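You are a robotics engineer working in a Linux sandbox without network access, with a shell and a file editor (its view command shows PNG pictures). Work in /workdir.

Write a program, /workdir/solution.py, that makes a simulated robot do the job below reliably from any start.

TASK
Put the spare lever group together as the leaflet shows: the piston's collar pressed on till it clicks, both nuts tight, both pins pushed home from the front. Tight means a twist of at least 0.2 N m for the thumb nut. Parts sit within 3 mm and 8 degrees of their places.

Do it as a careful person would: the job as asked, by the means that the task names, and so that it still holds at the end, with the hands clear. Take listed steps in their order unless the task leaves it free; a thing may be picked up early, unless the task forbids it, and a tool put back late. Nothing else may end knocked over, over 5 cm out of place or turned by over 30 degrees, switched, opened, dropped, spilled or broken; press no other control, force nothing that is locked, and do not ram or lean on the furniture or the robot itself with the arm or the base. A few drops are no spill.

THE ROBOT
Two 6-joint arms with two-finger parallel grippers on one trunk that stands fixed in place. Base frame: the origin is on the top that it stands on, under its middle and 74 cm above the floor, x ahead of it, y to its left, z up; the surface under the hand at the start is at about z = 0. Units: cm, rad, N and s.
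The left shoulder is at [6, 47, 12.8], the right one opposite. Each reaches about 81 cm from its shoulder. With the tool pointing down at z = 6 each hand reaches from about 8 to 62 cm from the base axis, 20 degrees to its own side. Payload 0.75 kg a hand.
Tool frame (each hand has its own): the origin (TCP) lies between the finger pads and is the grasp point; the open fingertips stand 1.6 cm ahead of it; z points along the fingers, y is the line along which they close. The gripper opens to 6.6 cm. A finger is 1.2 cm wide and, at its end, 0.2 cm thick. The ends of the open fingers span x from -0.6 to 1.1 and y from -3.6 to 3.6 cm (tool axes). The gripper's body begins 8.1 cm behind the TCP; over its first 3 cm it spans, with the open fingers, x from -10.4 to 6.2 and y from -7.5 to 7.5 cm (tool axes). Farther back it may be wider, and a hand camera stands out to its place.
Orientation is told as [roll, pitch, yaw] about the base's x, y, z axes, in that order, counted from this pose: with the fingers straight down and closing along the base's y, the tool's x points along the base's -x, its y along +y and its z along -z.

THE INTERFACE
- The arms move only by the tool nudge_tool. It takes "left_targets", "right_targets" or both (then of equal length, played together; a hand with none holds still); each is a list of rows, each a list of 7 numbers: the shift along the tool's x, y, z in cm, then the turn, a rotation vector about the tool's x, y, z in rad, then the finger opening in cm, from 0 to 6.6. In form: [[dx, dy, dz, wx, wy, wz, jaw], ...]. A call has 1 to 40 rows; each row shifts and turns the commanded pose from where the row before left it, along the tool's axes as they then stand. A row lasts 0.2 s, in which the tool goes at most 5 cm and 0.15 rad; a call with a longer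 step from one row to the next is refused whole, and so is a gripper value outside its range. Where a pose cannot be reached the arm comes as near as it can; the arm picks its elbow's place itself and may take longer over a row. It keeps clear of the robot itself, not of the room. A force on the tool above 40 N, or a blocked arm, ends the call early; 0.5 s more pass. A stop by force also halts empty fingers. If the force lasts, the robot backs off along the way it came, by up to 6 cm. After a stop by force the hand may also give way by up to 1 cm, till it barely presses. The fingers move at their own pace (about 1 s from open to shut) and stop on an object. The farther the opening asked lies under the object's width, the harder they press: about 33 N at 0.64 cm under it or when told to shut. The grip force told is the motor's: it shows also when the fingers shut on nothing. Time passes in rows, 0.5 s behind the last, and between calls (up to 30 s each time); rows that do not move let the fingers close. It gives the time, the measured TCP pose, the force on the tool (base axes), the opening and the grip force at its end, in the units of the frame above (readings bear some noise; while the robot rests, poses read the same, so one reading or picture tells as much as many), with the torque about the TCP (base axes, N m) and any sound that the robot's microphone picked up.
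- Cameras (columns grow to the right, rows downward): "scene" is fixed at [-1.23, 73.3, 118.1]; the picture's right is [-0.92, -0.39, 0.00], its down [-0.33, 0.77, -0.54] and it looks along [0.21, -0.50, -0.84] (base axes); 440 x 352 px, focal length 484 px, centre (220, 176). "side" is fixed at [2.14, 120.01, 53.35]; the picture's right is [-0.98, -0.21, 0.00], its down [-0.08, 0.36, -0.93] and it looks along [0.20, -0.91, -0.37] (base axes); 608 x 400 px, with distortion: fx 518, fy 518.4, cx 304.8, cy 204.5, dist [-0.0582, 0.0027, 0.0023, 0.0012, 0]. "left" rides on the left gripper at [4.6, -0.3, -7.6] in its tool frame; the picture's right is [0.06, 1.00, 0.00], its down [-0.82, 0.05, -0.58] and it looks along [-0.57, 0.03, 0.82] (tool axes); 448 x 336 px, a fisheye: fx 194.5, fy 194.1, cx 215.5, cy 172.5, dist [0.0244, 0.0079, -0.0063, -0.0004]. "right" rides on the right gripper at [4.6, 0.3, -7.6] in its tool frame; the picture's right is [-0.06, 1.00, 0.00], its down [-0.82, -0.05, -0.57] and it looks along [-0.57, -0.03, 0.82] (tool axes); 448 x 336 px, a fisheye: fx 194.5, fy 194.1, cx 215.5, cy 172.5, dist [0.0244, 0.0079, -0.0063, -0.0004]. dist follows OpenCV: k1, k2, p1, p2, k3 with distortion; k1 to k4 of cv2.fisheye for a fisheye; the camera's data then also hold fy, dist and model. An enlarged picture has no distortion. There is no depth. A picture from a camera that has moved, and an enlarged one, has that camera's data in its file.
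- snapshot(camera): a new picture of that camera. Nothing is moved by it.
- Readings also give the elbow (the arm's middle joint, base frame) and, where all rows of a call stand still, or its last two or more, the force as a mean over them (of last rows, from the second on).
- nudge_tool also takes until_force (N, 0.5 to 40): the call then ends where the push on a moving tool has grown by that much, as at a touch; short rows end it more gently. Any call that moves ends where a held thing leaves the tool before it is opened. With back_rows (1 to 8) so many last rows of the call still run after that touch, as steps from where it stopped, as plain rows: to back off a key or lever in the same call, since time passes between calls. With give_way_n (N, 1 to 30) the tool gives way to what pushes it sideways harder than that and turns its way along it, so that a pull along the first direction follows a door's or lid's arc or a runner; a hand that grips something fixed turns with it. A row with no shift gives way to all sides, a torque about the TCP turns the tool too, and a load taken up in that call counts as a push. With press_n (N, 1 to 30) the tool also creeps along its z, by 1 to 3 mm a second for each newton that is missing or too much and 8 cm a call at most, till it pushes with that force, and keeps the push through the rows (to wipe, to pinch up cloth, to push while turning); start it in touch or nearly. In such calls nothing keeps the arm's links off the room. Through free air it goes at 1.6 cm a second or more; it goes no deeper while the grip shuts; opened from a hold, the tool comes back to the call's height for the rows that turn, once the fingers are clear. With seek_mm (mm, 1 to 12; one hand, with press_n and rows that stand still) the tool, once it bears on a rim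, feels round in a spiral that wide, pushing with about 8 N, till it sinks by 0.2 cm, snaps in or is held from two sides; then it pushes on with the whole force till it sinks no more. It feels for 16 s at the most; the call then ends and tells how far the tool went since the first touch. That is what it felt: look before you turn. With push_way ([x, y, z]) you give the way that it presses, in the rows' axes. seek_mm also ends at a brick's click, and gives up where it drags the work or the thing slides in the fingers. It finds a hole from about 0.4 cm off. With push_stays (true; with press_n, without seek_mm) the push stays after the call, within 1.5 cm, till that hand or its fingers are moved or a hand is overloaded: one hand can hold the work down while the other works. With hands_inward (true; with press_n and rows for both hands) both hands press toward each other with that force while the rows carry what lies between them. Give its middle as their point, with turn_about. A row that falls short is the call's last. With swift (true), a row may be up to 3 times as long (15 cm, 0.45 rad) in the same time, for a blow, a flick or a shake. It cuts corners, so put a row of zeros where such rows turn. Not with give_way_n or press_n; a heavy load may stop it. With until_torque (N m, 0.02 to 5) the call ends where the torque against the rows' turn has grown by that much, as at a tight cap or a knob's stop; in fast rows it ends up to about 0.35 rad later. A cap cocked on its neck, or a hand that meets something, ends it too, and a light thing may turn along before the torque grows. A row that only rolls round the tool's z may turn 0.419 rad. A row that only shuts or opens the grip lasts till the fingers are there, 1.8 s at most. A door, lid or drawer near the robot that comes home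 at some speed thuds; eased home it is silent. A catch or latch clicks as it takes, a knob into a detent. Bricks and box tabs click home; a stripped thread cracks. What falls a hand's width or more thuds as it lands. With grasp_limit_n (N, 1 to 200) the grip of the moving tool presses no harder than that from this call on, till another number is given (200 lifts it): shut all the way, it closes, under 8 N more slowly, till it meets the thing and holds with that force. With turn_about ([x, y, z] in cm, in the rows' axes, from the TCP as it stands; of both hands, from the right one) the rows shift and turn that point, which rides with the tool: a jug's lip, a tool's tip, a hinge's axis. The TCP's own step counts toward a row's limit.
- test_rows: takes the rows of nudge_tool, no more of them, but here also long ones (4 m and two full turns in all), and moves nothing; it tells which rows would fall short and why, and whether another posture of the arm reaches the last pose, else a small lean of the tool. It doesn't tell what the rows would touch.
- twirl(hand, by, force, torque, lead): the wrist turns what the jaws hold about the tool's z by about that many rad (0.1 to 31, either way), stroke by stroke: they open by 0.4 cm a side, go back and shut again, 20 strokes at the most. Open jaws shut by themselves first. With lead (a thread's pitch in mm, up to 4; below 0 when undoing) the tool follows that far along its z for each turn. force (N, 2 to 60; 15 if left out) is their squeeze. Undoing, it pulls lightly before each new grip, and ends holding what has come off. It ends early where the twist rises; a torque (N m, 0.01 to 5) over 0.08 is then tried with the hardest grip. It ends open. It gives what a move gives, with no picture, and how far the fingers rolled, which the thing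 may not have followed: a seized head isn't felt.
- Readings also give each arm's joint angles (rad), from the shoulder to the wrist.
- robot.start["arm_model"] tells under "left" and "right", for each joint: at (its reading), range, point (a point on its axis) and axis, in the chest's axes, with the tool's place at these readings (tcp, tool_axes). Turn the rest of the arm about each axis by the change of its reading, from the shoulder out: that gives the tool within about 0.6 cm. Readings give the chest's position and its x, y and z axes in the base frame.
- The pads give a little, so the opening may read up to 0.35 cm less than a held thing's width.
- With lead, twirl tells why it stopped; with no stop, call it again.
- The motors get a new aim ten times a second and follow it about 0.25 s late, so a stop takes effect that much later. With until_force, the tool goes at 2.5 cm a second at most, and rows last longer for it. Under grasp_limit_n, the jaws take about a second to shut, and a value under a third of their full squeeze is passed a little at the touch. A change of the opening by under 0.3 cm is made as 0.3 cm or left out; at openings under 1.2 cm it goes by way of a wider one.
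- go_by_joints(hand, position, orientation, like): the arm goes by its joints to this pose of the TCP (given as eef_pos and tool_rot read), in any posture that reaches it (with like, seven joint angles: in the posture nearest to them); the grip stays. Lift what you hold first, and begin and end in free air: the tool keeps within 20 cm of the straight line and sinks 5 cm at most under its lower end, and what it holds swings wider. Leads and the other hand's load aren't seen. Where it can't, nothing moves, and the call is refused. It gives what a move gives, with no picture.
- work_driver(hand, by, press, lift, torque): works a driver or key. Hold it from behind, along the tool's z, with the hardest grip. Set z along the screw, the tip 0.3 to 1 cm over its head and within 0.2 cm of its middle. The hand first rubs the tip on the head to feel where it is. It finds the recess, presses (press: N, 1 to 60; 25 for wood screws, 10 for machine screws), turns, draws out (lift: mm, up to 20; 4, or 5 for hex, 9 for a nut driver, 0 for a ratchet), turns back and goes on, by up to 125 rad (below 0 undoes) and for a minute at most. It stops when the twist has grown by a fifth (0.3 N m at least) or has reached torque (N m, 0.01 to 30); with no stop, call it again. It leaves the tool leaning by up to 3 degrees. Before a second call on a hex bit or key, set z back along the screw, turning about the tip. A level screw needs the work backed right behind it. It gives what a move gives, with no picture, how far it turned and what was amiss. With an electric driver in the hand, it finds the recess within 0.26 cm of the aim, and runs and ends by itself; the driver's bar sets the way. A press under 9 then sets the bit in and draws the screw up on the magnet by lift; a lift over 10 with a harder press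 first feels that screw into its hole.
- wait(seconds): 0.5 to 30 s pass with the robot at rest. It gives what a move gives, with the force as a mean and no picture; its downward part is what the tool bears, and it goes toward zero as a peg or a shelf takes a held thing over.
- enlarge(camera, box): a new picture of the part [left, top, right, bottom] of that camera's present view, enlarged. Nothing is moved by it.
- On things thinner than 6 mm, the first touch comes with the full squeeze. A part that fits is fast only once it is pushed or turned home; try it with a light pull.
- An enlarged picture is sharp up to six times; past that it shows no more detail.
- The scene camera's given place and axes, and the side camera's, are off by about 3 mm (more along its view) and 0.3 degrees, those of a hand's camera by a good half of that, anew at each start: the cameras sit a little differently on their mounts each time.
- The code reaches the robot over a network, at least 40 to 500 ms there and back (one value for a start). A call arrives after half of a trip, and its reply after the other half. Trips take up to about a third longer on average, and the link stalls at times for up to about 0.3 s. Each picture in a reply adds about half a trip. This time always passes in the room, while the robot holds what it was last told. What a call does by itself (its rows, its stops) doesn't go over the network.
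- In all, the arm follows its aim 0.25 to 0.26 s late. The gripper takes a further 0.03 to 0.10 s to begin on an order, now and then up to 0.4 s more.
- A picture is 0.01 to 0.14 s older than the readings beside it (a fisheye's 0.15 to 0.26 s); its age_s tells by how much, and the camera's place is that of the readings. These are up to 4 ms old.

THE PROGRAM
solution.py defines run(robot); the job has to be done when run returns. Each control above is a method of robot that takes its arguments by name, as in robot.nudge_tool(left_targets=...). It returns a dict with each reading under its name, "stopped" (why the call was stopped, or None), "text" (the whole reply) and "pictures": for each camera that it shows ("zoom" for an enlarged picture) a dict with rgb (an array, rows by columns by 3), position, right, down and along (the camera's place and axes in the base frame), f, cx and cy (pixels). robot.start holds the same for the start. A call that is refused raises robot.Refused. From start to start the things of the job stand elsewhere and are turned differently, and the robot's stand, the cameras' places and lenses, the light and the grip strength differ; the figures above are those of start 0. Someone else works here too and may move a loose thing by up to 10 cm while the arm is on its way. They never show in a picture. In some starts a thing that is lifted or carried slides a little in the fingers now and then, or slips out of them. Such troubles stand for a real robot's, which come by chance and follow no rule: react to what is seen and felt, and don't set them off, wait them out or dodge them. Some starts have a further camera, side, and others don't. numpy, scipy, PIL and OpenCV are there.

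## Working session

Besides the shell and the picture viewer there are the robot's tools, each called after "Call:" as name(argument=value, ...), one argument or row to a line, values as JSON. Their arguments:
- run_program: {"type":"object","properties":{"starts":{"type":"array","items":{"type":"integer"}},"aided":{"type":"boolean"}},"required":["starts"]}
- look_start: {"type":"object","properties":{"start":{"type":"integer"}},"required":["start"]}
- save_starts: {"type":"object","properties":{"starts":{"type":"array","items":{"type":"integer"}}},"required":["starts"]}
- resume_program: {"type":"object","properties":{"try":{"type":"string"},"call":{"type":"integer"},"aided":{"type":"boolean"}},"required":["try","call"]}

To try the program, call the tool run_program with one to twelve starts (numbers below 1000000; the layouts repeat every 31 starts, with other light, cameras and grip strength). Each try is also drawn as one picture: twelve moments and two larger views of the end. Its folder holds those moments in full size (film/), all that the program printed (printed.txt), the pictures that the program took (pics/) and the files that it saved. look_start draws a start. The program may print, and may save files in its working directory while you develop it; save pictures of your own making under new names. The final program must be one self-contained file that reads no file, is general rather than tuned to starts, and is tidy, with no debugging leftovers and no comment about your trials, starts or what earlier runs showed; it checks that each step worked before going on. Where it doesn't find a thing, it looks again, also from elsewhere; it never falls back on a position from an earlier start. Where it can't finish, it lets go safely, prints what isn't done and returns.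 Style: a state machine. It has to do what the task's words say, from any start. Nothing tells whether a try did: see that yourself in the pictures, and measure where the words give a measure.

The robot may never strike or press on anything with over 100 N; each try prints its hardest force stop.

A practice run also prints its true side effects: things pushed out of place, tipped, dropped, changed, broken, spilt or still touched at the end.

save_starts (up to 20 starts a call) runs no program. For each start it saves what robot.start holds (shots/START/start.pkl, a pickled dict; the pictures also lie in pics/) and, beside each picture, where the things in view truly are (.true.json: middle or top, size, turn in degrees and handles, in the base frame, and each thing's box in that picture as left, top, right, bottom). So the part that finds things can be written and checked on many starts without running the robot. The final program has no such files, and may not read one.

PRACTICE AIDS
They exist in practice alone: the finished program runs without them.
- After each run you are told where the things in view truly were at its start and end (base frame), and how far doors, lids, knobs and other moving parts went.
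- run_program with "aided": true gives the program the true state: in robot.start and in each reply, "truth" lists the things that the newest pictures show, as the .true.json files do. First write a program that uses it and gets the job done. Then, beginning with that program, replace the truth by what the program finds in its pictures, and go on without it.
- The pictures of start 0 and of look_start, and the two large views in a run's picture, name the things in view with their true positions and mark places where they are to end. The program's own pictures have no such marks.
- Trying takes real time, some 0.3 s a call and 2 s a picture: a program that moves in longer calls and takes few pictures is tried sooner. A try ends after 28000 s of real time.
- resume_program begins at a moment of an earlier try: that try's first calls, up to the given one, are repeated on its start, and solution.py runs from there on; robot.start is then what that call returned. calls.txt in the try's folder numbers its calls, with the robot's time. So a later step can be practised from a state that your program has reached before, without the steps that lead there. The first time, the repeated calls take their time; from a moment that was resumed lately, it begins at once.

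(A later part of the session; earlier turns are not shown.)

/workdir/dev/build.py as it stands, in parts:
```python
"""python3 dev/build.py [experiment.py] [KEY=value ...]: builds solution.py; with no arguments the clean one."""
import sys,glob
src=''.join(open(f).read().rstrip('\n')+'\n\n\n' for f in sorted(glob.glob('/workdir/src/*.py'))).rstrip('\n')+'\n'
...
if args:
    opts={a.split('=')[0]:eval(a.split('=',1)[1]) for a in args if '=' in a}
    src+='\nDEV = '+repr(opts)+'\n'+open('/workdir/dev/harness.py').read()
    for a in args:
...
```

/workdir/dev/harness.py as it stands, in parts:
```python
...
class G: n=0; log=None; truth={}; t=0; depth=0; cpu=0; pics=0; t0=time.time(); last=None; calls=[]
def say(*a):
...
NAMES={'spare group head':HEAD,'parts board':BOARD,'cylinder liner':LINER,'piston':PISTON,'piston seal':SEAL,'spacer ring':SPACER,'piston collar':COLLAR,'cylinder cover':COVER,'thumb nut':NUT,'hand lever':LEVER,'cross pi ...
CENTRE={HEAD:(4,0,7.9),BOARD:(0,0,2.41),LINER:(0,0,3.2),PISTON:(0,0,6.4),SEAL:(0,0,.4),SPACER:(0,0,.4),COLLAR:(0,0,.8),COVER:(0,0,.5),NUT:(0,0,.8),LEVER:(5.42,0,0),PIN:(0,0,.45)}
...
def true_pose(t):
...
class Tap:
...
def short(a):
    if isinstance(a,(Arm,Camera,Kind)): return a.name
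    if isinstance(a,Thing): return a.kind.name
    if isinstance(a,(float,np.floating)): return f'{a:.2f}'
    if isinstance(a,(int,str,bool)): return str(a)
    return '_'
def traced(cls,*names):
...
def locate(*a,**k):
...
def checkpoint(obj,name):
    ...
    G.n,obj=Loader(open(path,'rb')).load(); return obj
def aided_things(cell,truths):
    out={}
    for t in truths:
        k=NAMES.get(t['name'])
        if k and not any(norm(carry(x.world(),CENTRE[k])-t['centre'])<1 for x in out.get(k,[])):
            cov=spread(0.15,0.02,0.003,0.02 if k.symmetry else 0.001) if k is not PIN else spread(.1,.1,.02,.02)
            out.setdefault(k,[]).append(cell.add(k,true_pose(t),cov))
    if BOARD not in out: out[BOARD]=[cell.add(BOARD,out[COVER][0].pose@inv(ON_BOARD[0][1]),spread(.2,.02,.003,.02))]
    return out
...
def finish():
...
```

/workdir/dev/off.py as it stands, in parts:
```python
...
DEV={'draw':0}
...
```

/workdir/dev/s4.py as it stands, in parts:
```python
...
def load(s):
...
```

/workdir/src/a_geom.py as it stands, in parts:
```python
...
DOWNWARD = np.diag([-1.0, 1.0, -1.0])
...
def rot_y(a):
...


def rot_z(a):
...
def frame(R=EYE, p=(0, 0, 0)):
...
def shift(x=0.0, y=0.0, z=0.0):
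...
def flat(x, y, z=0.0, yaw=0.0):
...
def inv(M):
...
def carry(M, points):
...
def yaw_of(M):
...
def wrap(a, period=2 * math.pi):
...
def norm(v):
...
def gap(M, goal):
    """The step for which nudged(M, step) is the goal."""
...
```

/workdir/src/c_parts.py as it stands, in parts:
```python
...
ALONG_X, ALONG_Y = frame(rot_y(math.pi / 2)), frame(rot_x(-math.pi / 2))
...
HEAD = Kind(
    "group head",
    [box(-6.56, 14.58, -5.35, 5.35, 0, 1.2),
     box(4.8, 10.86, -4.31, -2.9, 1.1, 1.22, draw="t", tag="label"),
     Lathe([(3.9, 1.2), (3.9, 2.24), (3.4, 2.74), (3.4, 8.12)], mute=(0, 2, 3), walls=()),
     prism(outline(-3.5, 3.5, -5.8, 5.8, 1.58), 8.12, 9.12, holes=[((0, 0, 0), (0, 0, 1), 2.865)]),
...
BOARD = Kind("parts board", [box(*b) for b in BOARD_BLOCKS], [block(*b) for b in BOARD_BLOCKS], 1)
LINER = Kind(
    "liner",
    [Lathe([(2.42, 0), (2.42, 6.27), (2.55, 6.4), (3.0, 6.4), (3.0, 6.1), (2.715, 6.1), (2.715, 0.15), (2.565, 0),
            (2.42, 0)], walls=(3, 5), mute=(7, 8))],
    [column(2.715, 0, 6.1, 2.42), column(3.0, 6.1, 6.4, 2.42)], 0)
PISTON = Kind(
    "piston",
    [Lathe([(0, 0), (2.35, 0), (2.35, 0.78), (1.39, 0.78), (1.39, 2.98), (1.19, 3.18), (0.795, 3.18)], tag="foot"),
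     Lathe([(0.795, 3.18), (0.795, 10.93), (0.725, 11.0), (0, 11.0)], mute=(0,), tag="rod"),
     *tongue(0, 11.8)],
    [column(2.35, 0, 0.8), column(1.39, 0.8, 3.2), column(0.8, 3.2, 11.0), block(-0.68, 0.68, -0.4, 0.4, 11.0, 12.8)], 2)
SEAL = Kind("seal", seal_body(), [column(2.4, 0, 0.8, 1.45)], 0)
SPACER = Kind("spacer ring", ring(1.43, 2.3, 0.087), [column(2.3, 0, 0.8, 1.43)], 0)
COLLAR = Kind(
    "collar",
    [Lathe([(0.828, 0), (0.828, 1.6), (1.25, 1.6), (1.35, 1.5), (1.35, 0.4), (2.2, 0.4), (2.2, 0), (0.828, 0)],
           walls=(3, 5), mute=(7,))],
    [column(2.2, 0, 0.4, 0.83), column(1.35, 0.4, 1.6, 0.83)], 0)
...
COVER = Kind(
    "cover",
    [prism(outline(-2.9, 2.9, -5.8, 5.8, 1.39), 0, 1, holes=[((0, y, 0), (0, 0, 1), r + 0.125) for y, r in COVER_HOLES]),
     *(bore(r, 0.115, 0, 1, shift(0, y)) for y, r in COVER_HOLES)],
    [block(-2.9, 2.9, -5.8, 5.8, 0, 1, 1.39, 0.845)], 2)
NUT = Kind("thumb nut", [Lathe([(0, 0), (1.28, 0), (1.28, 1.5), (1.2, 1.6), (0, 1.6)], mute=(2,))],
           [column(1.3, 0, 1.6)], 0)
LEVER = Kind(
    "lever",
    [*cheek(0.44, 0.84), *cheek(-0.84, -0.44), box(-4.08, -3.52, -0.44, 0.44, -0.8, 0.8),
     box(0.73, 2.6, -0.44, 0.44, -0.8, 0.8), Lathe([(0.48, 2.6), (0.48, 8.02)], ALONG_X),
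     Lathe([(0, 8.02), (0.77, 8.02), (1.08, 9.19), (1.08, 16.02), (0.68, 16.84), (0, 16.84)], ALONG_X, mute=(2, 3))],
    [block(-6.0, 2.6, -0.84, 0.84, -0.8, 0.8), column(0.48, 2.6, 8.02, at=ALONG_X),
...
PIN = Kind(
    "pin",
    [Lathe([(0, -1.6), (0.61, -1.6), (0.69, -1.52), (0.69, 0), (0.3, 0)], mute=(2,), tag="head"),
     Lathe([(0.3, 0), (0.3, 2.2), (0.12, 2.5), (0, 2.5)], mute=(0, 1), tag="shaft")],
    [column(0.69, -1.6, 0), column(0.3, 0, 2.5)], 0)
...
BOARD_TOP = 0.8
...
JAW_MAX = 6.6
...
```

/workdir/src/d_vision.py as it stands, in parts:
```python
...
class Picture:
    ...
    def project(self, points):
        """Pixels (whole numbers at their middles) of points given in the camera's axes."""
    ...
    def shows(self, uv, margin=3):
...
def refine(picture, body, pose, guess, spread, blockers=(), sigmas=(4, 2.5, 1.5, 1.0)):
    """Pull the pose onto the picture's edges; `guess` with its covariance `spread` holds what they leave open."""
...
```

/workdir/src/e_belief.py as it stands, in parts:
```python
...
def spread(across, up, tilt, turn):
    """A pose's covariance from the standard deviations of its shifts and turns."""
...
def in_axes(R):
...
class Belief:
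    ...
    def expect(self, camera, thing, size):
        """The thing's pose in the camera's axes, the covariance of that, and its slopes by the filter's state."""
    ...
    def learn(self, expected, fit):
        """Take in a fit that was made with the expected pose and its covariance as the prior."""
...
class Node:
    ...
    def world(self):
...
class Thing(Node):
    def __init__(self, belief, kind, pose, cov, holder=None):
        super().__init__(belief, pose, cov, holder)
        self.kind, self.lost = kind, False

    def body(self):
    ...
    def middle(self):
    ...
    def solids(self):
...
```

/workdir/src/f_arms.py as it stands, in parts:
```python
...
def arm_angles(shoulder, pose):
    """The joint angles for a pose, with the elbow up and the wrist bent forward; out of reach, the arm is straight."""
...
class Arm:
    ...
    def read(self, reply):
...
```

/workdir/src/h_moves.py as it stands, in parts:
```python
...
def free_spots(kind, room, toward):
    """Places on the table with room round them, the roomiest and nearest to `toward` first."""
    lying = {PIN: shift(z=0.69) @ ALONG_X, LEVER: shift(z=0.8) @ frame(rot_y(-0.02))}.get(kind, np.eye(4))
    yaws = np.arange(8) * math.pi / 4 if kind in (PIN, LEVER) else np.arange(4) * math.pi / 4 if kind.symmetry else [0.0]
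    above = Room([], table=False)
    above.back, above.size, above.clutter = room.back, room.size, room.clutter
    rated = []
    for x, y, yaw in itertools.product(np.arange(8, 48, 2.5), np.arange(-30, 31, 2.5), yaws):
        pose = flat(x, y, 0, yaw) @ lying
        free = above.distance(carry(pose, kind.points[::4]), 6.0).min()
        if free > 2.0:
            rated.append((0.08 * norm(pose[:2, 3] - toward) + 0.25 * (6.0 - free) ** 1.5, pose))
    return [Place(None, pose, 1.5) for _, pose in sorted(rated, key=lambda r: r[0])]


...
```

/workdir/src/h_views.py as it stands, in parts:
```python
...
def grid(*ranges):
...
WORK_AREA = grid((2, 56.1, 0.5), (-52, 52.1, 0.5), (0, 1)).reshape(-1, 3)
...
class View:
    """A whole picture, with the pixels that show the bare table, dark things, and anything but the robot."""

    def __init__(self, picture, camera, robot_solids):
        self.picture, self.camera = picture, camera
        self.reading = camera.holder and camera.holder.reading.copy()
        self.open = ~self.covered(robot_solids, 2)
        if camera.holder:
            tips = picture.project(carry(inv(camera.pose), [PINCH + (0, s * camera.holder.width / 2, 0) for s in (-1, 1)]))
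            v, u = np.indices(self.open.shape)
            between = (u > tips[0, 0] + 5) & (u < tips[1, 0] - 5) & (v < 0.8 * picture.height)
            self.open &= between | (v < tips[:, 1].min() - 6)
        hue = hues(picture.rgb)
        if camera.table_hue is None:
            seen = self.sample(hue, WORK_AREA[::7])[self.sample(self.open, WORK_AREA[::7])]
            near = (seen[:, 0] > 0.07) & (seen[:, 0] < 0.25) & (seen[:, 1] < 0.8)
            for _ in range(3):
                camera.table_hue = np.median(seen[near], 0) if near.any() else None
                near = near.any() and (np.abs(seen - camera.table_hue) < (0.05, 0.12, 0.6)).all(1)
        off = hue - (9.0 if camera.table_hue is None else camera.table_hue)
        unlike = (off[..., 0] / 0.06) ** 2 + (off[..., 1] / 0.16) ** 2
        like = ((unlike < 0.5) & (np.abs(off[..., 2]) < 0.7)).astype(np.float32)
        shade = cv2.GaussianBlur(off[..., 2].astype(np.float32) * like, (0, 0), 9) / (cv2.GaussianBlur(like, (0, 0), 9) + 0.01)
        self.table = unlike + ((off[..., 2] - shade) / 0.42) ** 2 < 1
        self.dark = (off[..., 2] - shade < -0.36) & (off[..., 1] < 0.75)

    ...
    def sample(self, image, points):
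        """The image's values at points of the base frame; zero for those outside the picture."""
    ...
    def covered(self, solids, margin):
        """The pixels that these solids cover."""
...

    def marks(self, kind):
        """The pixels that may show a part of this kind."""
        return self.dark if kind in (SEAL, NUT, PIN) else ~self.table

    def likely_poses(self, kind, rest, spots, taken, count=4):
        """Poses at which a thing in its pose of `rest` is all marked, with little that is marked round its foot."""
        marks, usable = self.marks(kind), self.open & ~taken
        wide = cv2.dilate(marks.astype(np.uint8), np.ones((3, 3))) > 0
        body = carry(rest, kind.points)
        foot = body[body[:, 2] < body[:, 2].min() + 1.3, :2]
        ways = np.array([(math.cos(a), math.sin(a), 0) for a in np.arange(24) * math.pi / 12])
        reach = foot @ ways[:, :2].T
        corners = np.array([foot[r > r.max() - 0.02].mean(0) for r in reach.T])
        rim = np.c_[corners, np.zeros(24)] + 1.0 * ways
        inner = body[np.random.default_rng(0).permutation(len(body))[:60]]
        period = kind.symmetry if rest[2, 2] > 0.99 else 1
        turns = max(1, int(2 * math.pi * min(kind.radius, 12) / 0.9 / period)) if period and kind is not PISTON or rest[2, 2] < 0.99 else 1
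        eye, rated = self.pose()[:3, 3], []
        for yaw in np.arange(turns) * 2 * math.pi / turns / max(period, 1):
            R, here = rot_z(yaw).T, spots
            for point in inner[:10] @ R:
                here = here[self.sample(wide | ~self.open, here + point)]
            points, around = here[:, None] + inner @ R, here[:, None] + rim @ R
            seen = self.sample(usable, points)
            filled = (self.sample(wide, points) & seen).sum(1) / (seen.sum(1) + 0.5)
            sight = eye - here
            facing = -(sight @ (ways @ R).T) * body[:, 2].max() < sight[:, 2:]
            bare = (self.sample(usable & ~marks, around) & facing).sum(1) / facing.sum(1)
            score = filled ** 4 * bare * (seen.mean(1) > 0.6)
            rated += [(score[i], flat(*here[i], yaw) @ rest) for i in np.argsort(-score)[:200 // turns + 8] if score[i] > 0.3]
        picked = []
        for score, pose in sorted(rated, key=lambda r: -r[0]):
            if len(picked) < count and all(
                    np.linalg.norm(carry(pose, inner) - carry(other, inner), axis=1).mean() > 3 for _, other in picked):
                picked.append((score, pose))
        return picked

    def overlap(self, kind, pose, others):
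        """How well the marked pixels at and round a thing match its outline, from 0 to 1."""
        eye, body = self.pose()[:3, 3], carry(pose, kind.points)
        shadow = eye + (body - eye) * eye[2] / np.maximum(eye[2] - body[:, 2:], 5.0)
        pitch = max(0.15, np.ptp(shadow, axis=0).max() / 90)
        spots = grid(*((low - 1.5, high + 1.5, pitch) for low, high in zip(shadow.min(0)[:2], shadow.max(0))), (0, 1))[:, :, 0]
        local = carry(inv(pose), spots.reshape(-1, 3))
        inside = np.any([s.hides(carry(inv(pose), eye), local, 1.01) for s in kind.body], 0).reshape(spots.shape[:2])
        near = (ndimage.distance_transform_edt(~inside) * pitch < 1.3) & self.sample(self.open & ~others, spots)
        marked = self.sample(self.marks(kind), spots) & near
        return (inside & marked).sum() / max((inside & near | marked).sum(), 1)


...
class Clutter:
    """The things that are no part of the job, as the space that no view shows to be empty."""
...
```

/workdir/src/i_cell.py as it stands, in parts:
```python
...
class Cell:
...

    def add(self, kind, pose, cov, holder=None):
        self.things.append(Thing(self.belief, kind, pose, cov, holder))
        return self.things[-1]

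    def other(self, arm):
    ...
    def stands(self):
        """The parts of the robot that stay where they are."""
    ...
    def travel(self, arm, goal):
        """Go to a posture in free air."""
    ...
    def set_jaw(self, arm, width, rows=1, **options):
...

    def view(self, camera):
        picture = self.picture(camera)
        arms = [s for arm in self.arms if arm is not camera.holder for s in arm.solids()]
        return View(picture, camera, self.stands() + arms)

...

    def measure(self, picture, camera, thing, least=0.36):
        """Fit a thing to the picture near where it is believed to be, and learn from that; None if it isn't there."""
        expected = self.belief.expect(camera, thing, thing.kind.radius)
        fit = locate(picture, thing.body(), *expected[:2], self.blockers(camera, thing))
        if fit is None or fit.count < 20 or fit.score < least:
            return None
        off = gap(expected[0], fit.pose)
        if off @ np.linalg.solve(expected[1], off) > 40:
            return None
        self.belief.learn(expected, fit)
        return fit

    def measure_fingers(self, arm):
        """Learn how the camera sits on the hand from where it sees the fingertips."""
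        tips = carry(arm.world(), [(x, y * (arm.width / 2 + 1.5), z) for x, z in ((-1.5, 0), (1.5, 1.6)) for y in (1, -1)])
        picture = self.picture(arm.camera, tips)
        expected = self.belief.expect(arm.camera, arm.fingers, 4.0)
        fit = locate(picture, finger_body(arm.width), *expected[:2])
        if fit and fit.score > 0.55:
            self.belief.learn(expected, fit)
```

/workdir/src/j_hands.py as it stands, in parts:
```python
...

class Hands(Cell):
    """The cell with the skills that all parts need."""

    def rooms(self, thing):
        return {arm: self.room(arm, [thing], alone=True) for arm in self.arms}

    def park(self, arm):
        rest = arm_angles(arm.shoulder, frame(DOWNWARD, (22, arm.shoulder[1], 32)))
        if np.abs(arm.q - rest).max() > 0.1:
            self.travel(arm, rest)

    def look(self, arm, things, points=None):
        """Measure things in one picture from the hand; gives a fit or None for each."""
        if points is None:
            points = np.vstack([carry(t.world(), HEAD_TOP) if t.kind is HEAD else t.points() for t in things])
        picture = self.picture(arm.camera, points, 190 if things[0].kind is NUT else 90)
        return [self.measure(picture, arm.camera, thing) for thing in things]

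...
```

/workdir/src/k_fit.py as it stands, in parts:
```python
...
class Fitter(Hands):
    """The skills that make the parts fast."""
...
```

```bash
cd /workdir; python3 - <<'E'
p='src/h_views.py'; s=open(p).read()
old=s[s.index("    def marks(self"):s.index("    def overlap(")]
new='''    def marks(self, kind):
        """The pixels that may show a part of this kind."""
        if kind in (SEAL, NUT):
            return self.dark
        return ~self.table & ~self.dark if kind is SPACER else ~self.table

    def lacks(self, thing):
        """Whether the bare table shows where a thing is believed to stand."""
        points = thing.points()
        seen = self.sample(self.open, points)
        bare = self.sample(cv2.erode(self.table.astype(np.uint8), np.ones((3, 3))) > 0, points)
        return seen.mean() > 0.5 and bare[seen].mean() > (0.15 if thing.kind in (HEAD, BOARD) else 0.5)

    def likely_poses(self, kind, rest, spots, taken, count):
        """Poses at which a thing in its pose of `rest` is all marked, with little that is marked round its foot."""
        marks, usable = self.marks(kind), self.open & ~taken
        wide = cv2.dilate(marks.astype(np.uint8), np.ones((3, 3))) > 0
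        body = carry(rest, kind.points)
        inner = body[np.random.default_rng(0).permutation(len(body))[:60]]
        foot = body[body[:, 2] < body[:, 2].min() + 1.3] * (1, 1, 0)
        ways = np.array([rot_z(a)[:, 0] for a in np.arange(24) * math.pi / 12])
        rim = np.array([foot[r > r.max() - 0.02].mean(0) for r in ways @ foot.T]) + ways
        upright = rest[2, 2] > 0.99
        span = 0.0 if upright and kind.symmetry != 1 and kind is not COVER else math.pi * (1 if kind is COVER else 2)
        spots = spots[::1 if kind.radius < 10 else 3]
        spots = spots[self.sample(wide & usable, spots + inner[np.argmin(np.linalg.norm(inner, axis=1))])]
        eye, rated = self.pose()[:3, 3], []
        for yaw in np.arange(0, span + 0.01, 1.1 / min(kind.radius, 11.0)):
            R, here = rot_z(yaw).T, spots
            for point in inner[:12] @ R:
                here = here[~self.sample(self.open & ~wide, here + point)]
            here = here[self.sample(usable, here[:, None] + inner[:12] @ R).mean(1) > 0.6]
            sight = eye - here
            facing = -(sight @ (ways @ R).T) * body[:, 2].max() < sight[:, 2:]
            bare = (self.sample(usable & ~marks, here[:, None] + rim @ R) & facing).sum(1) / facing.sum(1)
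            here, bare = here[bare > 0.35], bare[bare > 0.35]
            seen = self.sample(usable, here[:, None] + inner @ R)
            filled = (self.sample(wide, here[:, None] + inner @ R) & seen).sum(1) / (seen.sum(1) + 0.5)
            score = filled ** 4 * bare
            rated += [(score[i], flat(*here[i], yaw) @ rest) for i in np.argsort(-score)[:20 if span else 400]]
        picked = []
        for score, pose in sorted(rated, key=lambda r: -r[0]):
            if len(picked) < count and score > 0.3 and all(
                    np.linalg.norm(carry(pose, inner) - carry(other, inner), axis=1).mean() > max(2.2, 0.4 * kind.radius)
                    for other in picked):
                picked.append(pose)
        return picked

'''
s=s.replace(old,new)
s=s.replace('''    def __init__(self, picture, camera, robot_solids):''','''    def __init__(self, picture, camera, robot_solids):''').replace('''"""A whole picture, with''','''"""A picture, with''')
s=s.replace('''            between = (u > tips[0, 0] + 5) & (u < tips[1, 0] - 5) & (v < 0.8 * picture.height)
            self.open &= between | (v < tips[:, 1].min() - 6)''','''            margin = 0.03 * picture.f[0]
            between = (u > tips[0, 0] + margin) & (u < tips[1, 0] - margin) & (v < picture.centre[1] + 0.5 * picture.f[0])
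            self.open &= between | (v < tips[:, 1].min() - margin)''')
open(p,'w').write(s)

p='src/i_cell.py'; s=open(p).read()
s=s.replace('''    def view(self, camera):
        picture = self.picture(camera)
''','''    def view(self, camera, points=None):
        picture = self.picture(camera, points, 60)
''')
old=s[s.index("    def measure(self"):s.index("    def measure_fingers")]
new='''    def measure(self, picture, camera, thing, least=0.36, start=None):
        """Fit a thing to the picture near where it is believed to be, and learn from that; None if it isn't there."""
        expected, blockers = self.belief.expect(camera, thing, thing.kind.radius), self.blockers(camera, thing)
        if start is None:
            fit = locate(picture, thing.body(), *expected[:2], blockers)
        else:
            fit = refine(picture, thing.body(), start, *expected[:2], blockers)
        if fit is None or fit.count < 20 or fit.score < least:
            return None
        off = gap(expected[0], fit.pose)
        if off @ np.linalg.solve(expected[1], off) > 40:
            return None
        self.belief.learn(expected, fit)
        return fit

'''
s=s.replace(old,new)
s=s.replace('''    def add(self, kind, pose, cov, holder=None):
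        self.things.append(Thing(self.belief, kind, pose, cov, holder))
        return self.things[-1]
''','''    def add(self, kind):
        self.things.append(Thing(self.belief, kind))
        return self.things[-1]
''')
open(p,'w').write(s)

p='src/e_belief.py'; s=open(p).read()
s=s.replace('''    def __init__(self, belief, kind, pose, cov, holder=None):
        super().__init__(belief, pose, cov, holder)
        self.kind, self.lost = kind, False
''','''    """A part, lost until it is put somewhere."""

    def __init__(self, belief, kind):
        super().__init__(belief, np.eye(4), np.zeros((6, 6)))
        self.kind, self.found = kind, False

    def put(self, pose, cov, holder=None):
        super().put(pose, cov, holder)
        self.found = True

    @property
    def lost(self):
        return not self.found or isinstance(self.holder, Thing) and self.holder.lost
''')
open(p,'w').write(s)
E
cat > src/i_find.py <<'E'
# ---------------------------------------------------------------- finding the parts

STATIONS = [(0, 20), (5, 38), (30, 44), (48, 46), (75, 28), (40, 26)]  # degrees inward and cm from the shoulder
STATION_HEIGHT = 30.0
ALIKE = (LINER, PISTON, SEAL, SPACER, COLLAR)
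BOARD_AREA = grid((-10.5, 10.6, 0.4), (-12, 12.1, 0.4), (BOARD_TOP, 1)).reshape(-1, 3)
LYING = {PIN: shift(z=0.69) @ ALONG_X, LEVER: shift(z=0.8) @ frame(rot_y(-0.02))}


class Finder(Cell):
    """The cell with the skill of finding things."""

    def go_to_station(self, arm, index):
        inward, radius = STATIONS[index]
        R = rot_z(-math.copysign(math.radians(inward), arm.shoulder[1]))
        spot = np.r_[(arm.shoulder + R[:, 0] * radius)[:2], STATION_HEIGHT]
        q = arm_angles(arm.shoulder, frame(R @ DOWNWARD, spot))
        if np.abs(arm.q - q).max() > 0.1:
            self.travel(arm, q)

    def park(self, arm):
        self.go_to_station(arm, 0)

    def rate(self, view, kind, pose, taken):
        """How well a part of this kind near this pose explains the view, and its pose in the camera's axes."""
        back = inv(view.pose())
        upright = pose[2, 2] > 0.99
        turn = {0: 0.01, 1: 0.08, 2: 0.8 if kind is PISTON else 0.1}[kind.symmetry] if upright else 0.15
        axes = in_axes(back[:3, :3])
        cov = axes @ spread(0.6, 0.5 if view.camera.holder else 0.1, 0.03, turn) @ axes.T
        fit = locate(view.picture, kind.body, back @ pose, cov)
        if fit is None or fit.count < 20:
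            return 0.0, None
        return fit.score * view.overlap(kind, view.pose() @ fit.pose, taken), fit.pose

    def spot(self, view, thing, holder=None):
        """Look for a thing in a view, on the table or on the board, and check it in an enlarged picture."""
        kind, camera = thing.kind, view.camera
        known = self.solids([holder])
        taken = view.covered(known, 0)
        spots = carry(holder.world(), BOARD_AREA) if holder else WORK_AREA
        poses = view.likely_poses(kind, LYING.get(kind, np.eye(4)), spots, taken, 8 if kind.radius > 10 else 5)
        rated = sorted(((*self.rate(view, kind, pose, taken), pose) for pose in poses), key=lambda r: -r[0])
        for rating, seen, pose in rated[:3]:
            if rating < 0.3:
                break
            rough = view.pose() @ seen
            close = self.view(camera, carry(rough, kind.points))
            taken = close.covered(known, 0)
            rating, seen = self.rate(close, kind, rough, taken)
            rivals = [k for k in ALIKE if k is not kind and kind in ALIKE]
            if rating > 0.42 and all(self.rate(close, k, rough, taken)[0] < rating for k in rivals):
                if self.adopt(close, thing, seen, pose[2, 3], holder):
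                    return True
        return False

    def adopt(self, view, thing, seen, height, holder):
        """Take a pose in the camera's axes, set level at its height, as the place of a thing."""
        M, rest = view.pose() @ seen, LYING.get(thing.kind, np.eye(4))
        pose = flat(M[0, 3], M[1, 3], height - rest[2, 3], yaw_of(M @ inv(rest))) @ rest
        cov = spread(5.0, 0.02, 0.003, 0.3 if thing.kind.symmetry or thing.kind is PIN else 0.01)
        thing.put(inv(holder.world()) @ pose if holder else pose, cov, holder)
        thing.found = bool(self.measure(view.picture, view.camera, thing, 0.45, seen))
        return thing.found

    def search_with(self, camera):
        """Look for all that is lost in one new view; gives the view."""
        view = self.view(camera)
        board = next(t for t in self.things if t.kind is BOARD)
        for thing in self.things:
            if not thing.found and not self.spot(view, thing) and thing.kind is NUT and not board.lost:
                if self.in_sight(camera, board):
                    self.spot(self.view(camera, board.points()), thing, board)
        return view

    def in_sight(self, camera, thing):
        uv = camera.lens.project(carry(inv(camera.world()), thing.middle()))
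        if camera.holder:
            return abs(uv[0] - camera.lens.centre[0]) < 110 and 20 < uv[1] < camera.lens.centre[1] - 30
        return bool(camera.lens.shows(uv, 10))

    def glance_round(self, camera, most=4):
        """Measure some things that the camera has in sight, the large ones first."""
        near = [t for t in self.things if not t.lost and not t.holder and self.in_sight(camera, t)]
        for thing in near[:most]:
            self.measure(self.picture(camera, thing.points(), 60), camera, thing, 0.5)

    def missing(self):
        return [t for t in self.things if not t.found]

    def search(self, whole=False):
        """Look for what is lost from more and more places; for the `whole` round, gives all views."""
        views = []
        for camera in [arm.camera for arm in self.arms if not whole and not arm.held] + self.fixed_cameras:
            if whole or self.missing():
                views.append(self.search_with(camera))
        for arm, index in itertools.product(self.arms, range(len(STATIONS))):
            if not (whole or self.missing()):
                break
            if not arm.held:
                self.park(self.other(arm))
                self.go_to_station(arm, index)
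                self.glance_round(arm.camera)
                views += [self.search_with(camera) for camera in [arm.camera] + self.fixed_cameras[:1] * (index % 2 == 0)]
        return views

    def survey(self):
        """Find the parts, learn how the arms and cameras stand, and map what else is on the table."""
        for arm in self.arms:
            self.park(arm)
            for width in (1.2, 3.0, JAW_MAX):
                self.set_jaw(arm, width, rows=4)
                self.measure_fingers(arm)
        views = self.search(whole=True)
        self.clutter = Clutter(views, self.stands() + self.solids())
        return views
E
python3 - <<'E'
p='/workdir/src/j_hands.py'; s=open(p).read()
old=s[s.index("    def park(self"):s.index("    def look(self")]
s=s.replace(old,'').replace("class Hands(Cell)","class Hands(Finder)"); open(p,'w').write(s)
p='/workdir/src/h_moves.py'; s=open(p).read()
s=s.replace("    lying = {PIN: shift(z=0.69) @ ALONG_X, LEVER: shift(z=0.8) @ frame(rot_y(-0.02))}.get(kind, np.eye(4))\n","    lying = LYING.get(kind, np.eye(4))\n"); open(p,'w').write(s)
p='/workdir/dev/harness.py'; s=open(p).read()
s=s.replace("out.setdefault(k,[]).append(cell.add(k,true_pose(t),cov))","out.setdefault(k,[]).append(addat(cell,k,true_pose(t),cov))").replace("[cell.add(BOARD,","[addat(cell,BOARD,")
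s=s.replace("def aided_things(","def addat(cell,k,pose,cov,holder=None):\n    t=cell.add(k); t.put(pose,cov,holder); return t\ndef aided_things(")
s+='''
_rate=Finder.rate
def rate(self,view,kind,pose,taken):
    r=_rate(self,view,kind,pose,taken)
    if view.picture.f[0]>view.camera.lens.f[0]*1.2 or DEV.get('rates'): say('   rate',view.camera.name,kind.name,pose[:2,3],f'{r[0]:.2f} edges {G.fit.score if G.fit else 0:.2f}')
    return r
Finder.rate=rate
traced(Finder,'spot','go_to_station','search','search_with')
'''
s=s.replace("if isinstance(a,(Arm,Camera,Kind)): return a.name","if isinstance(a,(Arm,Camera,Kind)): return a.name\n    if isinstance(a,View): return a.camera.name")
open(p,'w').write(s)
E
cat > dev/x6.py <<'E'
def run(robot):
    tap=Tap(robot)
    try:
        cell=Fitter(tap)
        for k in (HEAD,BOARD,LINER,PISTON,SEAL,SEAL,COLLAR,SPACER,NUT,NUT): cell.add(k)
        views=cell.survey()
        import glob,json
        lay=int(os.getcwd().split('start')[-1])%31
        T=list({(t['name'],tuple(t['centre'])):t for f in glob.glob(f'/workdir/shots/{lay}/pics/*.true.json') for t in json.load(open(f))['things']}.values())
        line=''
        for th in cell.things:
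            c=carry(th.world(),CENTRE[th.kind]); ts=[t for t in T if NAMES.get(t['name']) is th.kind]
            if not th.found: line+=f' {th.kind.name}:LOST'
            elif ts:
                t=min(ts,key=lambda t:norm(c-t['centre'])); line+=f" {norm(c-t['centre']):.1f}"+(f"/{math.degrees(wrap(yaw_of(th.world())-math.radians(t['yaw']),2*math.pi/th.kind.symmetry)):.0f}" if th.kind.symmetry else '')
            else: line+=' ?'
        print(line)
        for v in views: v.picture._maps={}; v.picture._gradient=None
        checkpoint((cell,views),'s')
    except Exception:
        say(traceback.format_exc()); print(traceback.format_exc()[-400:])
    finish()
E
python3 dev/build.py x6.py; cat > dev/s5.py <<'E'
exec(open('/workdir/dev/s4.py').read().split("if __name__")[0])
c,view,n=load(25)
for k in (0,3,9):
    v=view(k); none=np.zeros_like(v.open)
    for kind in (HEAD,BOARD,LINER,PISTON,SEAL,SPACER,COLLAR,NUT,LEVER,COVER,PIN):
        t0=time.time(); L=v.likely_poses(kind,LYING.get(kind,np.eye(4)),WORK_AREA,none,8 if kind.radius>10 else 5); t1=time.time()
        print(k,kind.name,f'{t1-t0:.1f}',[(np.round(p[:2,3]).astype(int).tolist(),round(float(c.rate(v,kind,p,none)[0]),2)) for p in L],f'{time.time()-t1:.1f}')
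E
python3 dev/s5.py
```

```text
2264 lines
0 group head 0.2 [([46, -1], 0.46), ([28, -25], 0.26), ([46, 7], 0.2), ([46, 6], 0.14), ([24, -26], 0.23), ([54, 8], 0.18), ([32, -21], 0.22), ([20, -30], 0.2)] 0.9
0 parts board 0.2 [([28, -32], 0.45), ([29, -31], 0.57), ([31, -32], 0.32), ([54, -1], 0.15), ([30, -30], 0.34), ([53, 2], 0.26), ([55, -2], 0.19), ([56, -2], 0.21)] 1.0
0 liner 0.0 [([30, -2], 0.7), ([42, 12], 0.12), ([56, 13], 0.2), ([32, -18], 0.17), ([16, -28], 0.09)] 0.1
0 piston 0.0 [([41, 12], 0.13), ([56, 14], 0.13), ([55, 23], 0.14), ([16, -28], 0.12), ([34, -18], 0.13)] 0.4
0 seal 0.0 [([20, 4], 0.58), ([23, 26], 0.66)] 0.0
0 spacer ring 0.0 [([43, 18], 0.53), ([34, 14], 0.39), ([46, 26], 0.3), ([30, -3], 0.13), ([42, 12], 0.08)] 0.1
0 collar 0.0 [([22, 26], 0.33), ([20, 4], 0.25), ([43, 18], 0.25), ([34, 14], 0.6), ([46, 26], 0.22)] 0.1
0 thumb nut 0.0 [([42, -36], 0.13), ([20, 6], 0.14)] 0.0
0 lever 0.2 [([40, -3], 0.07), ([46, 10], 0.07), ([46, -3], 0.11), ([24, -25], 0.06), ([18, -30], 0.15), ([21, -34], 0.07), ([40, -28], 0.08), ([34, -22], 0.11)] 0.5
0 cover 0.2 [([32, -5], 0.2), ([46, 12], 0.22), ([32, -20], 0.12), ([18, -28], 0.12), ([18, -32], 0.12)] 0.2
0 pin 0.3 [([33, 14], 0.1), ([41, 19], 0.07), ([54, 14], 0.04), ([34, -16], 0.05), ([20, 4], 0.1)] 0.1
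3 group head 0.3 [([42, 42], 0.15), ([40, 51], 0.18), ([46, 8], 0.1), ([42, 42], 0.11), ([55, 8], 0.13), ([45, 50], 0.09), ([38, 46], 0.09), ([47, 50], 0.1)] 1.6
3 parts board 0.2 [([38, 52], 0.14), ([37, 48], 0.27), ([54, 7], 0.1), ([40, 50], 0.14), ([56, 46], 0.13), ([56, 16], 0.11), ([56, 8], 0.08), ([40, 50], 0.28)] 1.1
3 liner 0.0 [([30, -4], 0.67), ([43, 11], 0.1), ([56, 12], 0.16), ([38, 40], 0.11), ([56, 36], 0.14)] 0.2
3 piston 0.0 [([46, 25], 0.41), ([42, 12], 0.09), ([38, 39], 0.09), ([46, 38], 0.1), ([41, 38], 0.09)] 0.5
3 seal 0.0 [([43, 49], 0.11)] 0.0
3 spacer ring 0.0 [([44, 18], 0.53), ([34, 13], 0.44), ([46, 25], 0.24), ([30, -4], 0.11), ([42, 11], 0.07)] 0.1
3 collar 0.0 [([20, 4], 0.33), ([44, 18], 0.41), ([34, 13], 0.45), ([46, 25], 0.22), ([30, -3], 0.07)] 0.1
3 thumb nut 0.0 [([44, 46], 0.15), ([44, 38], 0.08), ([22, 5], 0.15), ([43, 51], 0.09), ([44, 48], 0.07)] 0.1
3 lever 0.2 [([47, 50], 0.06), ([42, -2], 0.07), ([40, 42], 0.04), ([48, 42], 0.09), ([42, 3], 0.12), ([25, -24], 0.03), ([44, 8], 0.08), ([56, 22], 0.09)] 1.2
3 cover 0.1 [([28, -6], 0.16), ([46, 10], 0.2), ([30, -8], 0.16), ([46, 8], 0.09), ([43, 8], 0.19)] 0.3
3 pin 0.2 [([34, 14], 0.09), ([22, 5], 0.13), ([32, -2], 0.05), ([48, 25], 0.09), ([46, 25], 0.07)] 0.2
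9 group head 0.3 [([26, -42], 0.21), ([21, -34], 0.21), ([34, -36], 0.19), ([28, -42], 0.16), ([32, 3], 0.15), ([24, -35], 0.08), ([27, -38], 0.07), ([28, -30], 0.1)] 1.7
9 parts board 0.2 [([30, -32], 0.34), ([30, -32], 0.44), ([28, -32], 0.24), ([28, -33], 0.29), ([34, -32], 0.08), ([32, -28], 0.08), ([34, -28], 0.11), ([22, -36], 0.27)] 1.2
9 liner 0.0 [([30, -2], 0.51), ([20, -36], 0.07), ([18, -33], 0.08), ([21, -38], 0.09), ([30, 1], 0.44)] 0.2
9 piston 0.0 [([30, -2], 0.12), ([25, -46], 0.1), ([21, -39], 0.11), ([22, -42], 0.1), ([20, -36], 0.1)] 0.5
9 seal 0.0 [] 0.0
9 spacer ring 0.0 [([30, -1], 0.08), ([25, -46], 0.06), ([16, -29], 0.07), ([23, -42], 0.06), ([20, -36], 0.05)] 0.1
9 collar 0.0 [([30, -2], 0.09), ([15, -28], 0.08), ([25, -46], 0.13), ([32, 0], 0.08), ([30, 2], 0.15)] 0.2
9 thumb nut 0.0 [([23, -39], 0.6)] 0.0
9 lever 0.3 [([32, 2], 0.08), ([30, -41], 0.03), ([32, 11], 0.06), ([38, -39], 0.16), ([27, -44], 0.08), ([22, -44], 0.11), ([16, -32], 0.19), ([18, -28], 0.1)] 1.1
9 cover 0.2 [([31, 3], 0.25), ([31, 1], 0.23), ([30, 4], 0.24), ([24, -43], 0.21), ([18, -32], 0.14)] 0.3
9 pin 0.2 [([30, -4], 0.03), ([29, -2], 0.06), ([32, -2], 0.03), ([26, -47], 0.02), ([14, -30], 0.08)] 0.1
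```

```bash
cd /workdir; python3 - <<'E'
p='src/i_find.py'; s=open(p).read()
old=s[s.index("        for thing in self.things:\n            if not thing.found and"):s.index("        return view\n")]
new='''        for thing in self.missing():
            if thing.kind is not NUT:
                self.spot(view, thing)
            elif board.found and not self.spot(view, thing) and self.in_sight(camera, board):
                self.spot(self.view(camera, board.points()), thing, board)
'''
s=s.replace(old,new); open(p,'w').write(s)
E
python3 dev/build.py x6.py
```

```text
2265 lines
```

Call:
run_program(
  starts=[25,17,12,26,19,4],
)

```text
start 25: the program ran to its end; ended at 77 s after 80 calls; force stops 0; side effects: none; picture: runs/040_start25/film.png
truly, at the start (base frame, cm): spare group head middle [46.1, 2.4, 7.9], turned 91.0 degrees; cylinder liner middle [30.1, -3.8, 3.2], turned 19.0 degrees; piston middle [45.8, 25.0, 6.4], turned -109.0 degrees; piston seal middle [23.2, 25.9, 0.4], turned 177.0 degrees; piston seal middle [20.9, 3.6, 0.4], turned 124.0 degrees; spacer ring middle [43.3, 17.8, 0.4], turned 10.0 degrees; cylinder cover middle [24.6, -28.6, 2.3], turned -60.0 degrees; hand lever middle [37.8, -28.6, 3.9], turned -60.0 degrees; cross pin middle [31.8, -35.4, 3.4], turned -60.0 degrees; cross pin middle [34.3, -39.7, 3.4], turned -60.0 degrees; piston collar middle [34.4, 13.0, 0.8], turned 103.0 degrees; thumb nut middle [23.0, -39.9, 1.6], turned -60.0 degrees; thumb nut middle [26.0, -45.1, 1.6], turned -60.0 degrees; crank nut middle [41.6, 43.4, 16.3], turned -90.0 degrees; mill crank middle [41.6, 39.2, 16.3], turned -90.0 degrees; mill hopper middle [41.6, 43.4, 11.5], turned -90.0 degrees
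truly, at the end (base frame, cm): spare group head middle [46.1, 2.4, 7.9], turned 91.0 degrees; cylinder liner middle [30.1, -3.8, 3.2], turned 19.0 degrees; piston middle [45.8, 25.0, 6.4], turned -109.0 degrees; piston seal middle [23.2, 25.9, 0.4], turned 177.0 degrees; piston seal middle [20.9, 3.6, 0.4], turned 124.0 degrees; spacer ring middle [43.3, 17.8, 0.4], turned 10.0 degrees; cylinder cover middle [24.6, -28.6, 2.3], turned -60.0 degrees; hand lever middle [37.8, -28.6, 3.9], turned -60.0 degrees; cross pin middle [31.8, -35.4, 3.4], turned -60.0 degrees; cross pin middle [34.3, -39.7, 3.4], turned -60.0 degrees; piston collar middle [34.4, 13.0, 0.8], turned 103.0 degrees; thumb nut middle [23.0, -39.9, 1.6], turned -60.0 degrees; thumb nut middle [26.0, -45.1, 1.6], turned -60.0 degrees; crank nut middle [41.6, 43.4, 16.3], turned -90.0 degrees; mill crank middle [41.6, 39.2, 16.3], turned -90.0 degrees; mill hopper middle [41.6, 43.4, 11.5], turned -90.0 degrees
 0.4/-0 ? 0.1 0.1/0 0.2 0.2 0.2 0.1 0.3 0.3
calls 80 t 76.2 real 78 cpu 20

start 17: the program ran to its end; ended at 125 s after 103 calls; force stops 0; side effects: none; picture: runs/040_start17/film.png
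truly, at the start (base frame, cm): spare group head middle [22.6, 3.9, 7.9], turned 92.0 degrees; cylinder liner middle [41.3, 14.6, 3.2], turned -15.0 degrees; piston middle [43.5, 29.8, 6.4], turned -131.0 degrees; piston seal middle [4.6, 12.2, 0.4], turned 91.0 degrees; piston seal middle [12.6, 32.6, 0.4], turned -155.0 degrees; spacer ring middle [22.5, 19.1, 0.4], turned -83.0 degrees; cylinder cover middle [21.5, -19.0, 2.3], turned -87.0 degrees; hand lever middle [33.4, -24.9, 3.9], turned -87.0 degrees; cross pin middle [24.9, -28.3, 3.4], turned -87.0 degrees; cross pin middle [25.2, -33.3, 3.4], turned -87.0 degrees; piston collar middle [30.6, 21.3, 0.8], turned -120.0 degrees; thumb nut middle [15.0, -28.4, 1.6], turned -87.0 degrees; thumb nut middle [15.6, -36.2, 1.6], turned 148.0 degrees; crank nut middle [36.6, 48.4, 16.3], turned -90.0 degrees; mill crank middle [36.6, 44.2, 16.3], turned -90.0 degrees; mill hopper middle [36.6, 48.4, 11.5], turned -90.0 degrees
truly, at the end (base frame, cm): spare group head middle [22.6, 3.9, 7.9], turned 92.0 degrees; cylinder liner middle [41.3, 14.6, 3.2], turned -15.0 degrees; piston middle [43.5, 29.8, 6.4], turned -131.0 degrees; piston seal middle [4.6, 12.2, 0.4], turned 91.0 degrees; piston seal middle [12.6, 32.6, 0.4], turned -155.0 degrees; spacer ring middle [22.5, 19.1, 0.4], turned -83.0 degrees; cylinder cover middle [21.5, -19.0, 2.3], turned -87.0 degrees; hand lever middle [33.4, -24.9, 3.9], turned -87.0 degrees; cross pin middle [24.9, -28.3, 3.4], turned -87.0 degrees; cross pin middle [25.2, -33.3, 3.4], turned -87.0 degrees; piston collar middle [30.6, 21.3, 0.8], turned -120.0 degrees; thumb nut middle [15.0, -28.4, 1.6], turned -87.0 degrees; thumb nut middle [15.6, -36.2, 1.6], turned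 148.0 degrees; crank nut middle [36.6, 48.4, 16.3], turned -90.0 degrees; mill crank middle [36.6, 44.2, 16.3], turned -90.0 degrees; mill hopper middle [36.6, 48.4, 11.5], turned -90.0 degrees
 0.5/0 ? 0.5 0.6/1 0.3 0.1 0.4 0.3 0.3 thumb nut:LOST
calls 103 t 121.8 real 105 cpu 24

start 12: the program ran to its end; ended at 89 s after 109 calls; force stops 0; side effects: none; picture: runs/040_start12/film.png
truly, at the start (base frame, cm): spare group head middle [39.3, 6.4, 7.9], turned -74.0 degrees; cylinder liner middle [29.6, 23.5, 3.2], turned 173.0 degrees; piston middle [46.1, 31.8, 6.4], turned -139.0 degrees; piston seal middle [29.0, 37.8, 0.4], turned 118.0 degrees; piston seal middle [9.7, 15.1, 0.4], turned 73.0 degrees; spacer ring middle [24.2, 12.1, 0.4], turned -131.0 degrees; cylinder cover middle [28.6, -12.9, 2.3], turned -91.0 degrees; hand lever middle [40.0, -19.7, 3.9], turned -91.0 degrees; cross pin middle [31.4, -22.5, 3.4], turned -91.0 degrees; cross pin middle [31.3, -27.5, 3.4], turned -91.0 degrees; piston collar middle [40.7, 24.3, 0.8], turned -97.0 degrees; thumb nut middle [20.0, -21.4, 1.6], turned 146.0 degrees; thumb nut middle [21.4, -27.8, 1.6], turned -91.0 degrees; parts board middle [31.0, -19.5, 2.4], turned -91.0 degrees; mill crank middle [41.6, 49.2, 16.3], turned -90.0 degrees; lever group leaflet middle [62.0, 0.5, 13.3], turned -85.0 degrees
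truly, at the end (base frame, cm): spare group head middle [39.3, 6.4, 7.9], turned -74.0 degrees; cylinder liner middle [29.6, 23.5, 3.2], turned 173.0 degrees; piston middle [46.1, 31.8, 6.4], turned -139.0 degrees; piston seal middle [29.0, 37.8, 0.4], turned 118.0 degrees; piston seal middle [9.7, 15.1, 0.4], turned 73.0 degrees; spacer ring middle [24.2, 12.1, 0.4], turned -131.0 degrees; cylinder cover middle [28.6, -12.9, 2.3], turned -91.0 degrees; hand lever middle [40.0, -19.7, 3.9], turned -91.0 degrees; cross pin middle [31.4, -22.5, 3.4], turned -91.0 degrees; cross pin middle [31.3, -27.5, 3.4], turned -91.0 degrees; piston collar middle [40.7, 24.3, 0.8], turned -97.0 degrees; thumb nut middle [20.0, -21.4, 1.6], turned 146.0 degrees; thumb nut middle [21.4, -27.8, 1.6], turned -91.0 degrees; mill crank middle [41.6, 49.2, 16.3], turned -90.0 degrees; crank nut middle [41.6, 53.4, 16.3], turned -90.0 degrees; mill hopper middle [41.6, 53.4, 11.5], turned -90.0 degrees
 0.5/-0 0.4/0 0.4 0.5/0 0.5 0.4 0.5 0.5 thumb nut:LOST thumb nut:LOST
calls 109 t 88.0 real 94 cpu 22

start 26: the program ran to its end; ended at 121 s after 87 calls; force stops 0; side effects: none; picture: runs/040_start26/film.png
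truly, at the start (base frame, cm): spare group head middle [30.5, 3.4, 7.9], turned -97.0 degrees; cylinder liner middle [40.3, 21.3, 3.2], turned -108.0 degrees; piston middle [43.4, 34.2, 6.4], turned 19.0 degrees; piston seal middle [14.7, 12.0, 0.4], turned 95.0 degrees; piston seal middle [13.2, 26.6, 0.4], turned -2.0 degrees; spacer ring middle [26.4, 35.5, 0.4], turned -110.0 degrees; cylinder cover middle [27.0, -18.6, 2.3], turned -90.0 degrees; hand lever middle [38.5, -25.2, 3.9], turned -90.0 degrees; cross pin middle [29.9, -28.1, 3.4], turned -90.0 degrees; cross pin middle [29.9, -33.1, 3.4], turned -90.0 degrees; piston collar middle [24.8, 23.4, 0.8], turned -59.0 degrees; thumb nut middle [20.0, -27.6, 1.6], turned -90.0 degrees; thumb nut middle [20.0, -33.6, 1.6], turned -90.0 degrees; parts board middle [29.5, -25.1, 2.4], turned -90.0 degrees; lever group leaflet middle [56.8, 1.5, 13.3], turned -89.0 degrees
truly, at the end (base frame, cm): spare group head middle [30.5, 3.4, 7.9], turned -97.0 degrees; cylinder liner middle [40.3, 21.3, 3.2], turned -108.0 degrees; piston middle [43.4, 34.2, 6.4], turned 19.0 degrees; piston seal middle [14.7, 12.0, 0.4], turned 95.0 degrees; piston seal middle [13.2, 26.6, 0.4], turned -2.0 degrees; spacer ring middle [26.4, 35.5, 0.4], turned -110.0 degrees; cylinder cover middle [27.0, -18.6, 2.3], turned -90.0 degrees; hand lever middle [38.5, -25.2, 3.9], turned -90.0 degrees; cross pin middle [29.9, -28.1, 3.4], turned -90.0 degrees; cross pin middle [29.9, -33.1, 3.4], turned -90.0 degrees; piston collar middle [24.8, 23.4, 0.8], turned -59.0 degrees; thumb nut middle [20.0, -27.6, 1.6], turned -90.0 degrees; thumb nut middle [20.0, -33.6, 1.6], turned -90.0 degrees; mill crank middle [36.6, 49.2, 16.3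], turned -90.0 degrees; crank nut middle [36.6, 53.4, 16.3], turned -90.0 degrees; mill hopper middle [36.6, 53.4, 11.5], turned -90.0 degrees
 0.7/-0 0.6/-1 0.7 0.9/-1 0.7 0.6 0.7 0.7 0.8 0.5
calls 87 t 118.1 real 100 cpu 25

start 19: the program ran to its end; ended at 86 s after 95 calls; force stops 0; side effects: none; picture: runs/040_start19/film.png
truly, at the start (base frame, cm): spare group head middle [32.6, 8.1, 7.9], turned -89.0 degrees; cylinder liner middle [39.1, 29.5, 3.2], turned 66.0 degrees; piston middle [34.9, 39.9, 6.4], turned -82.0 degrees; piston seal middle [21.1, 0.0, 0.4], turned -142.0 degrees; piston seal middle [15.8, 31.0, 0.4], turned 113.0 degrees; spacer ring middle [25.7, 38.6, 0.4], turned -10.0 degrees; cylinder cover middle [26.7, -21.2, 2.3], turned -60.0 degrees; hand lever middle [39.9, -21.2, 3.9], turned -60.0 degrees; cross pin middle [33.9, -28.0, 3.4], turned -60.0 degrees; cross pin middle [36.3, -32.4, 3.4], turned -60.0 degrees; piston collar middle [29.4, 27.4, 0.8], turned -112.0 degrees; thumb nut middle [25.0, -32.5, 1.6], turned -60.0 degrees; thumb nut middle [28.0, -37.7, 1.6], turned -60.0 degrees; mill crank middle [41.6, 49.2, 16.3], turned -90.0 degrees; crank nut middle [41.6, 53.4, 16.3], turned -90.0 degrees; mill hopper middle [41.6, 53.4, 11.5], turned -90.0 degrees
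truly, at the end (base frame, cm): spare group head middle [32.6, 8.1, 7.9], turned -89.0 degrees; cylinder liner middle [39.1, 29.5, 3.2], turned 66.0 degrees; piston middle [34.9, 39.9, 6.4], turned -82.0 degrees; piston seal middle [21.1, 0.0, 0.4], turned -142.0 degrees; piston seal middle [15.8, 31.0, 0.4], turned 113.0 degrees; spacer ring middle [25.7, 38.6, 0.4], turned -10.0 degrees; cylinder cover middle [26.7, -21.2, 2.3], turned -60.0 degrees; hand lever middle [39.9, -21.2, 3.9], turned -60.0 degrees; cross pin middle [33.9, -28.0, 3.4], turned -60.0 degrees; cross pin middle [36.3, -32.4, 3.4], turned -60.0 degrees; piston collar middle [29.4, 27.4, 0.8], turned -112.0 degrees; thumb nut middle [25.0, -32.5, 1.6], turned -60.0 degrees; thumb nut middle [28.0, -37.7, 1.6], turned -60.0 degrees; mill crank middle [41.6, 49.2, 16.3], turned -90.0 degrees; crank nut middle [41.6, 53.4, 16.3], turned -90.0 degrees; mill hopper middle [41.6, 53.4, 11.5], turned -90.0 degrees
 0.4/-1 ? 0.4 0.4/0 0.4 0.4 0.3 0.4 thumb nut:LOST 0.5
calls 95 t 84.9 real 91 cpu 23

start 4: the program ran to its end; ended at 91 s after 102 calls; force stops 0; side effects: none; picture: runs/040_start4/film.png
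truly, at the start (base frame, cm): spare group head middle [30.5, 7.2, 7.9], turned -99.0 degrees; cylinder liner middle [44.3, 16.4, 3.2], turned -71.0 degrees; piston middle [49.2, 34.8, 6.4], turned -64.0 degrees; piston seal middle [23.7, 31.1, 0.4], turned 146.0 degrees; piston seal middle [17.0, 0.6, 0.4], turned -157.0 degrees; spacer ring middle [45.0, 5.6, 0.4], turned 44.0 degrees; cylinder cover middle [27.8, -16.8, 2.3], turned -109.0 degrees; hand lever middle [36.5, -26.8, 3.9], turned -109.0 degrees; cross pin middle [27.4, -26.8, 3.4], turned -109.0 degrees; cross pin middle [25.8, -31.5, 3.4], turned -109.0 degrees; piston collar middle [32.0, 26.3, 0.8], turned 108.0 degrees; thumb nut middle [18.2, -23.1, 1.6], turned -109.0 degrees; thumb nut middle [16.3, -28.8, 1.6], turned -109.0 degrees; parts board middle [28.0, -23.8, 2.4], turned -109.0 degrees; lever group leaflet middle [62.7, -1.2, 13.3], turned -91.0 degrees; mill crank middle [41.6, 49.2, 16.3], turned -90.0 degrees
truly, at the end (base frame, cm): spare group head middle [30.5, 7.2, 7.9], turned -99.0 degrees; cylinder liner middle [44.3, 16.4, 3.2], turned -71.0 degrees; piston middle [49.2, 34.8, 6.4], turned -64.0 degrees; piston seal middle [23.7, 31.1, 0.4], turned 146.0 degrees; piston seal middle [17.0, 0.6, 0.4], turned -157.0 degrees; spacer ring middle [45.0, 5.6, 0.4], turned 44.0 degrees; cylinder cover middle [27.8, -16.8, 2.3], turned -109.0 degrees; hand lever middle [36.5, -26.8, 3.9], turned -109.0 degrees; cross pin middle [27.4, -26.8, 3.4], turned -109.0 degrees; cross pin middle [25.8, -31.5, 3.4], turned -109.0 degrees; piston collar middle [32.0, 26.3, 0.8], turned 108.0 degrees; thumb nut middle [18.2, -23.1, 1.6], turned -109.0 degrees; thumb nut middle [16.3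, -28.8, 1.6], turned -109.0 degrees; mill crank middle [41.6, 49.2, 16.3], turned -90.0 degrees; crank nut middle [41.6, 53.4, 16.3], turned -90.0 degrees; mill hopper middle [41.6, 53.4, 11.5], turned -90.0 degrees
 0.3/-0 0.1/-0 0.4 0.4/-61 0.3 0.4 0.5 0.3 0.1 thumb nut:LOST
calls 102 t 90.0 real 94 cpu 24
```

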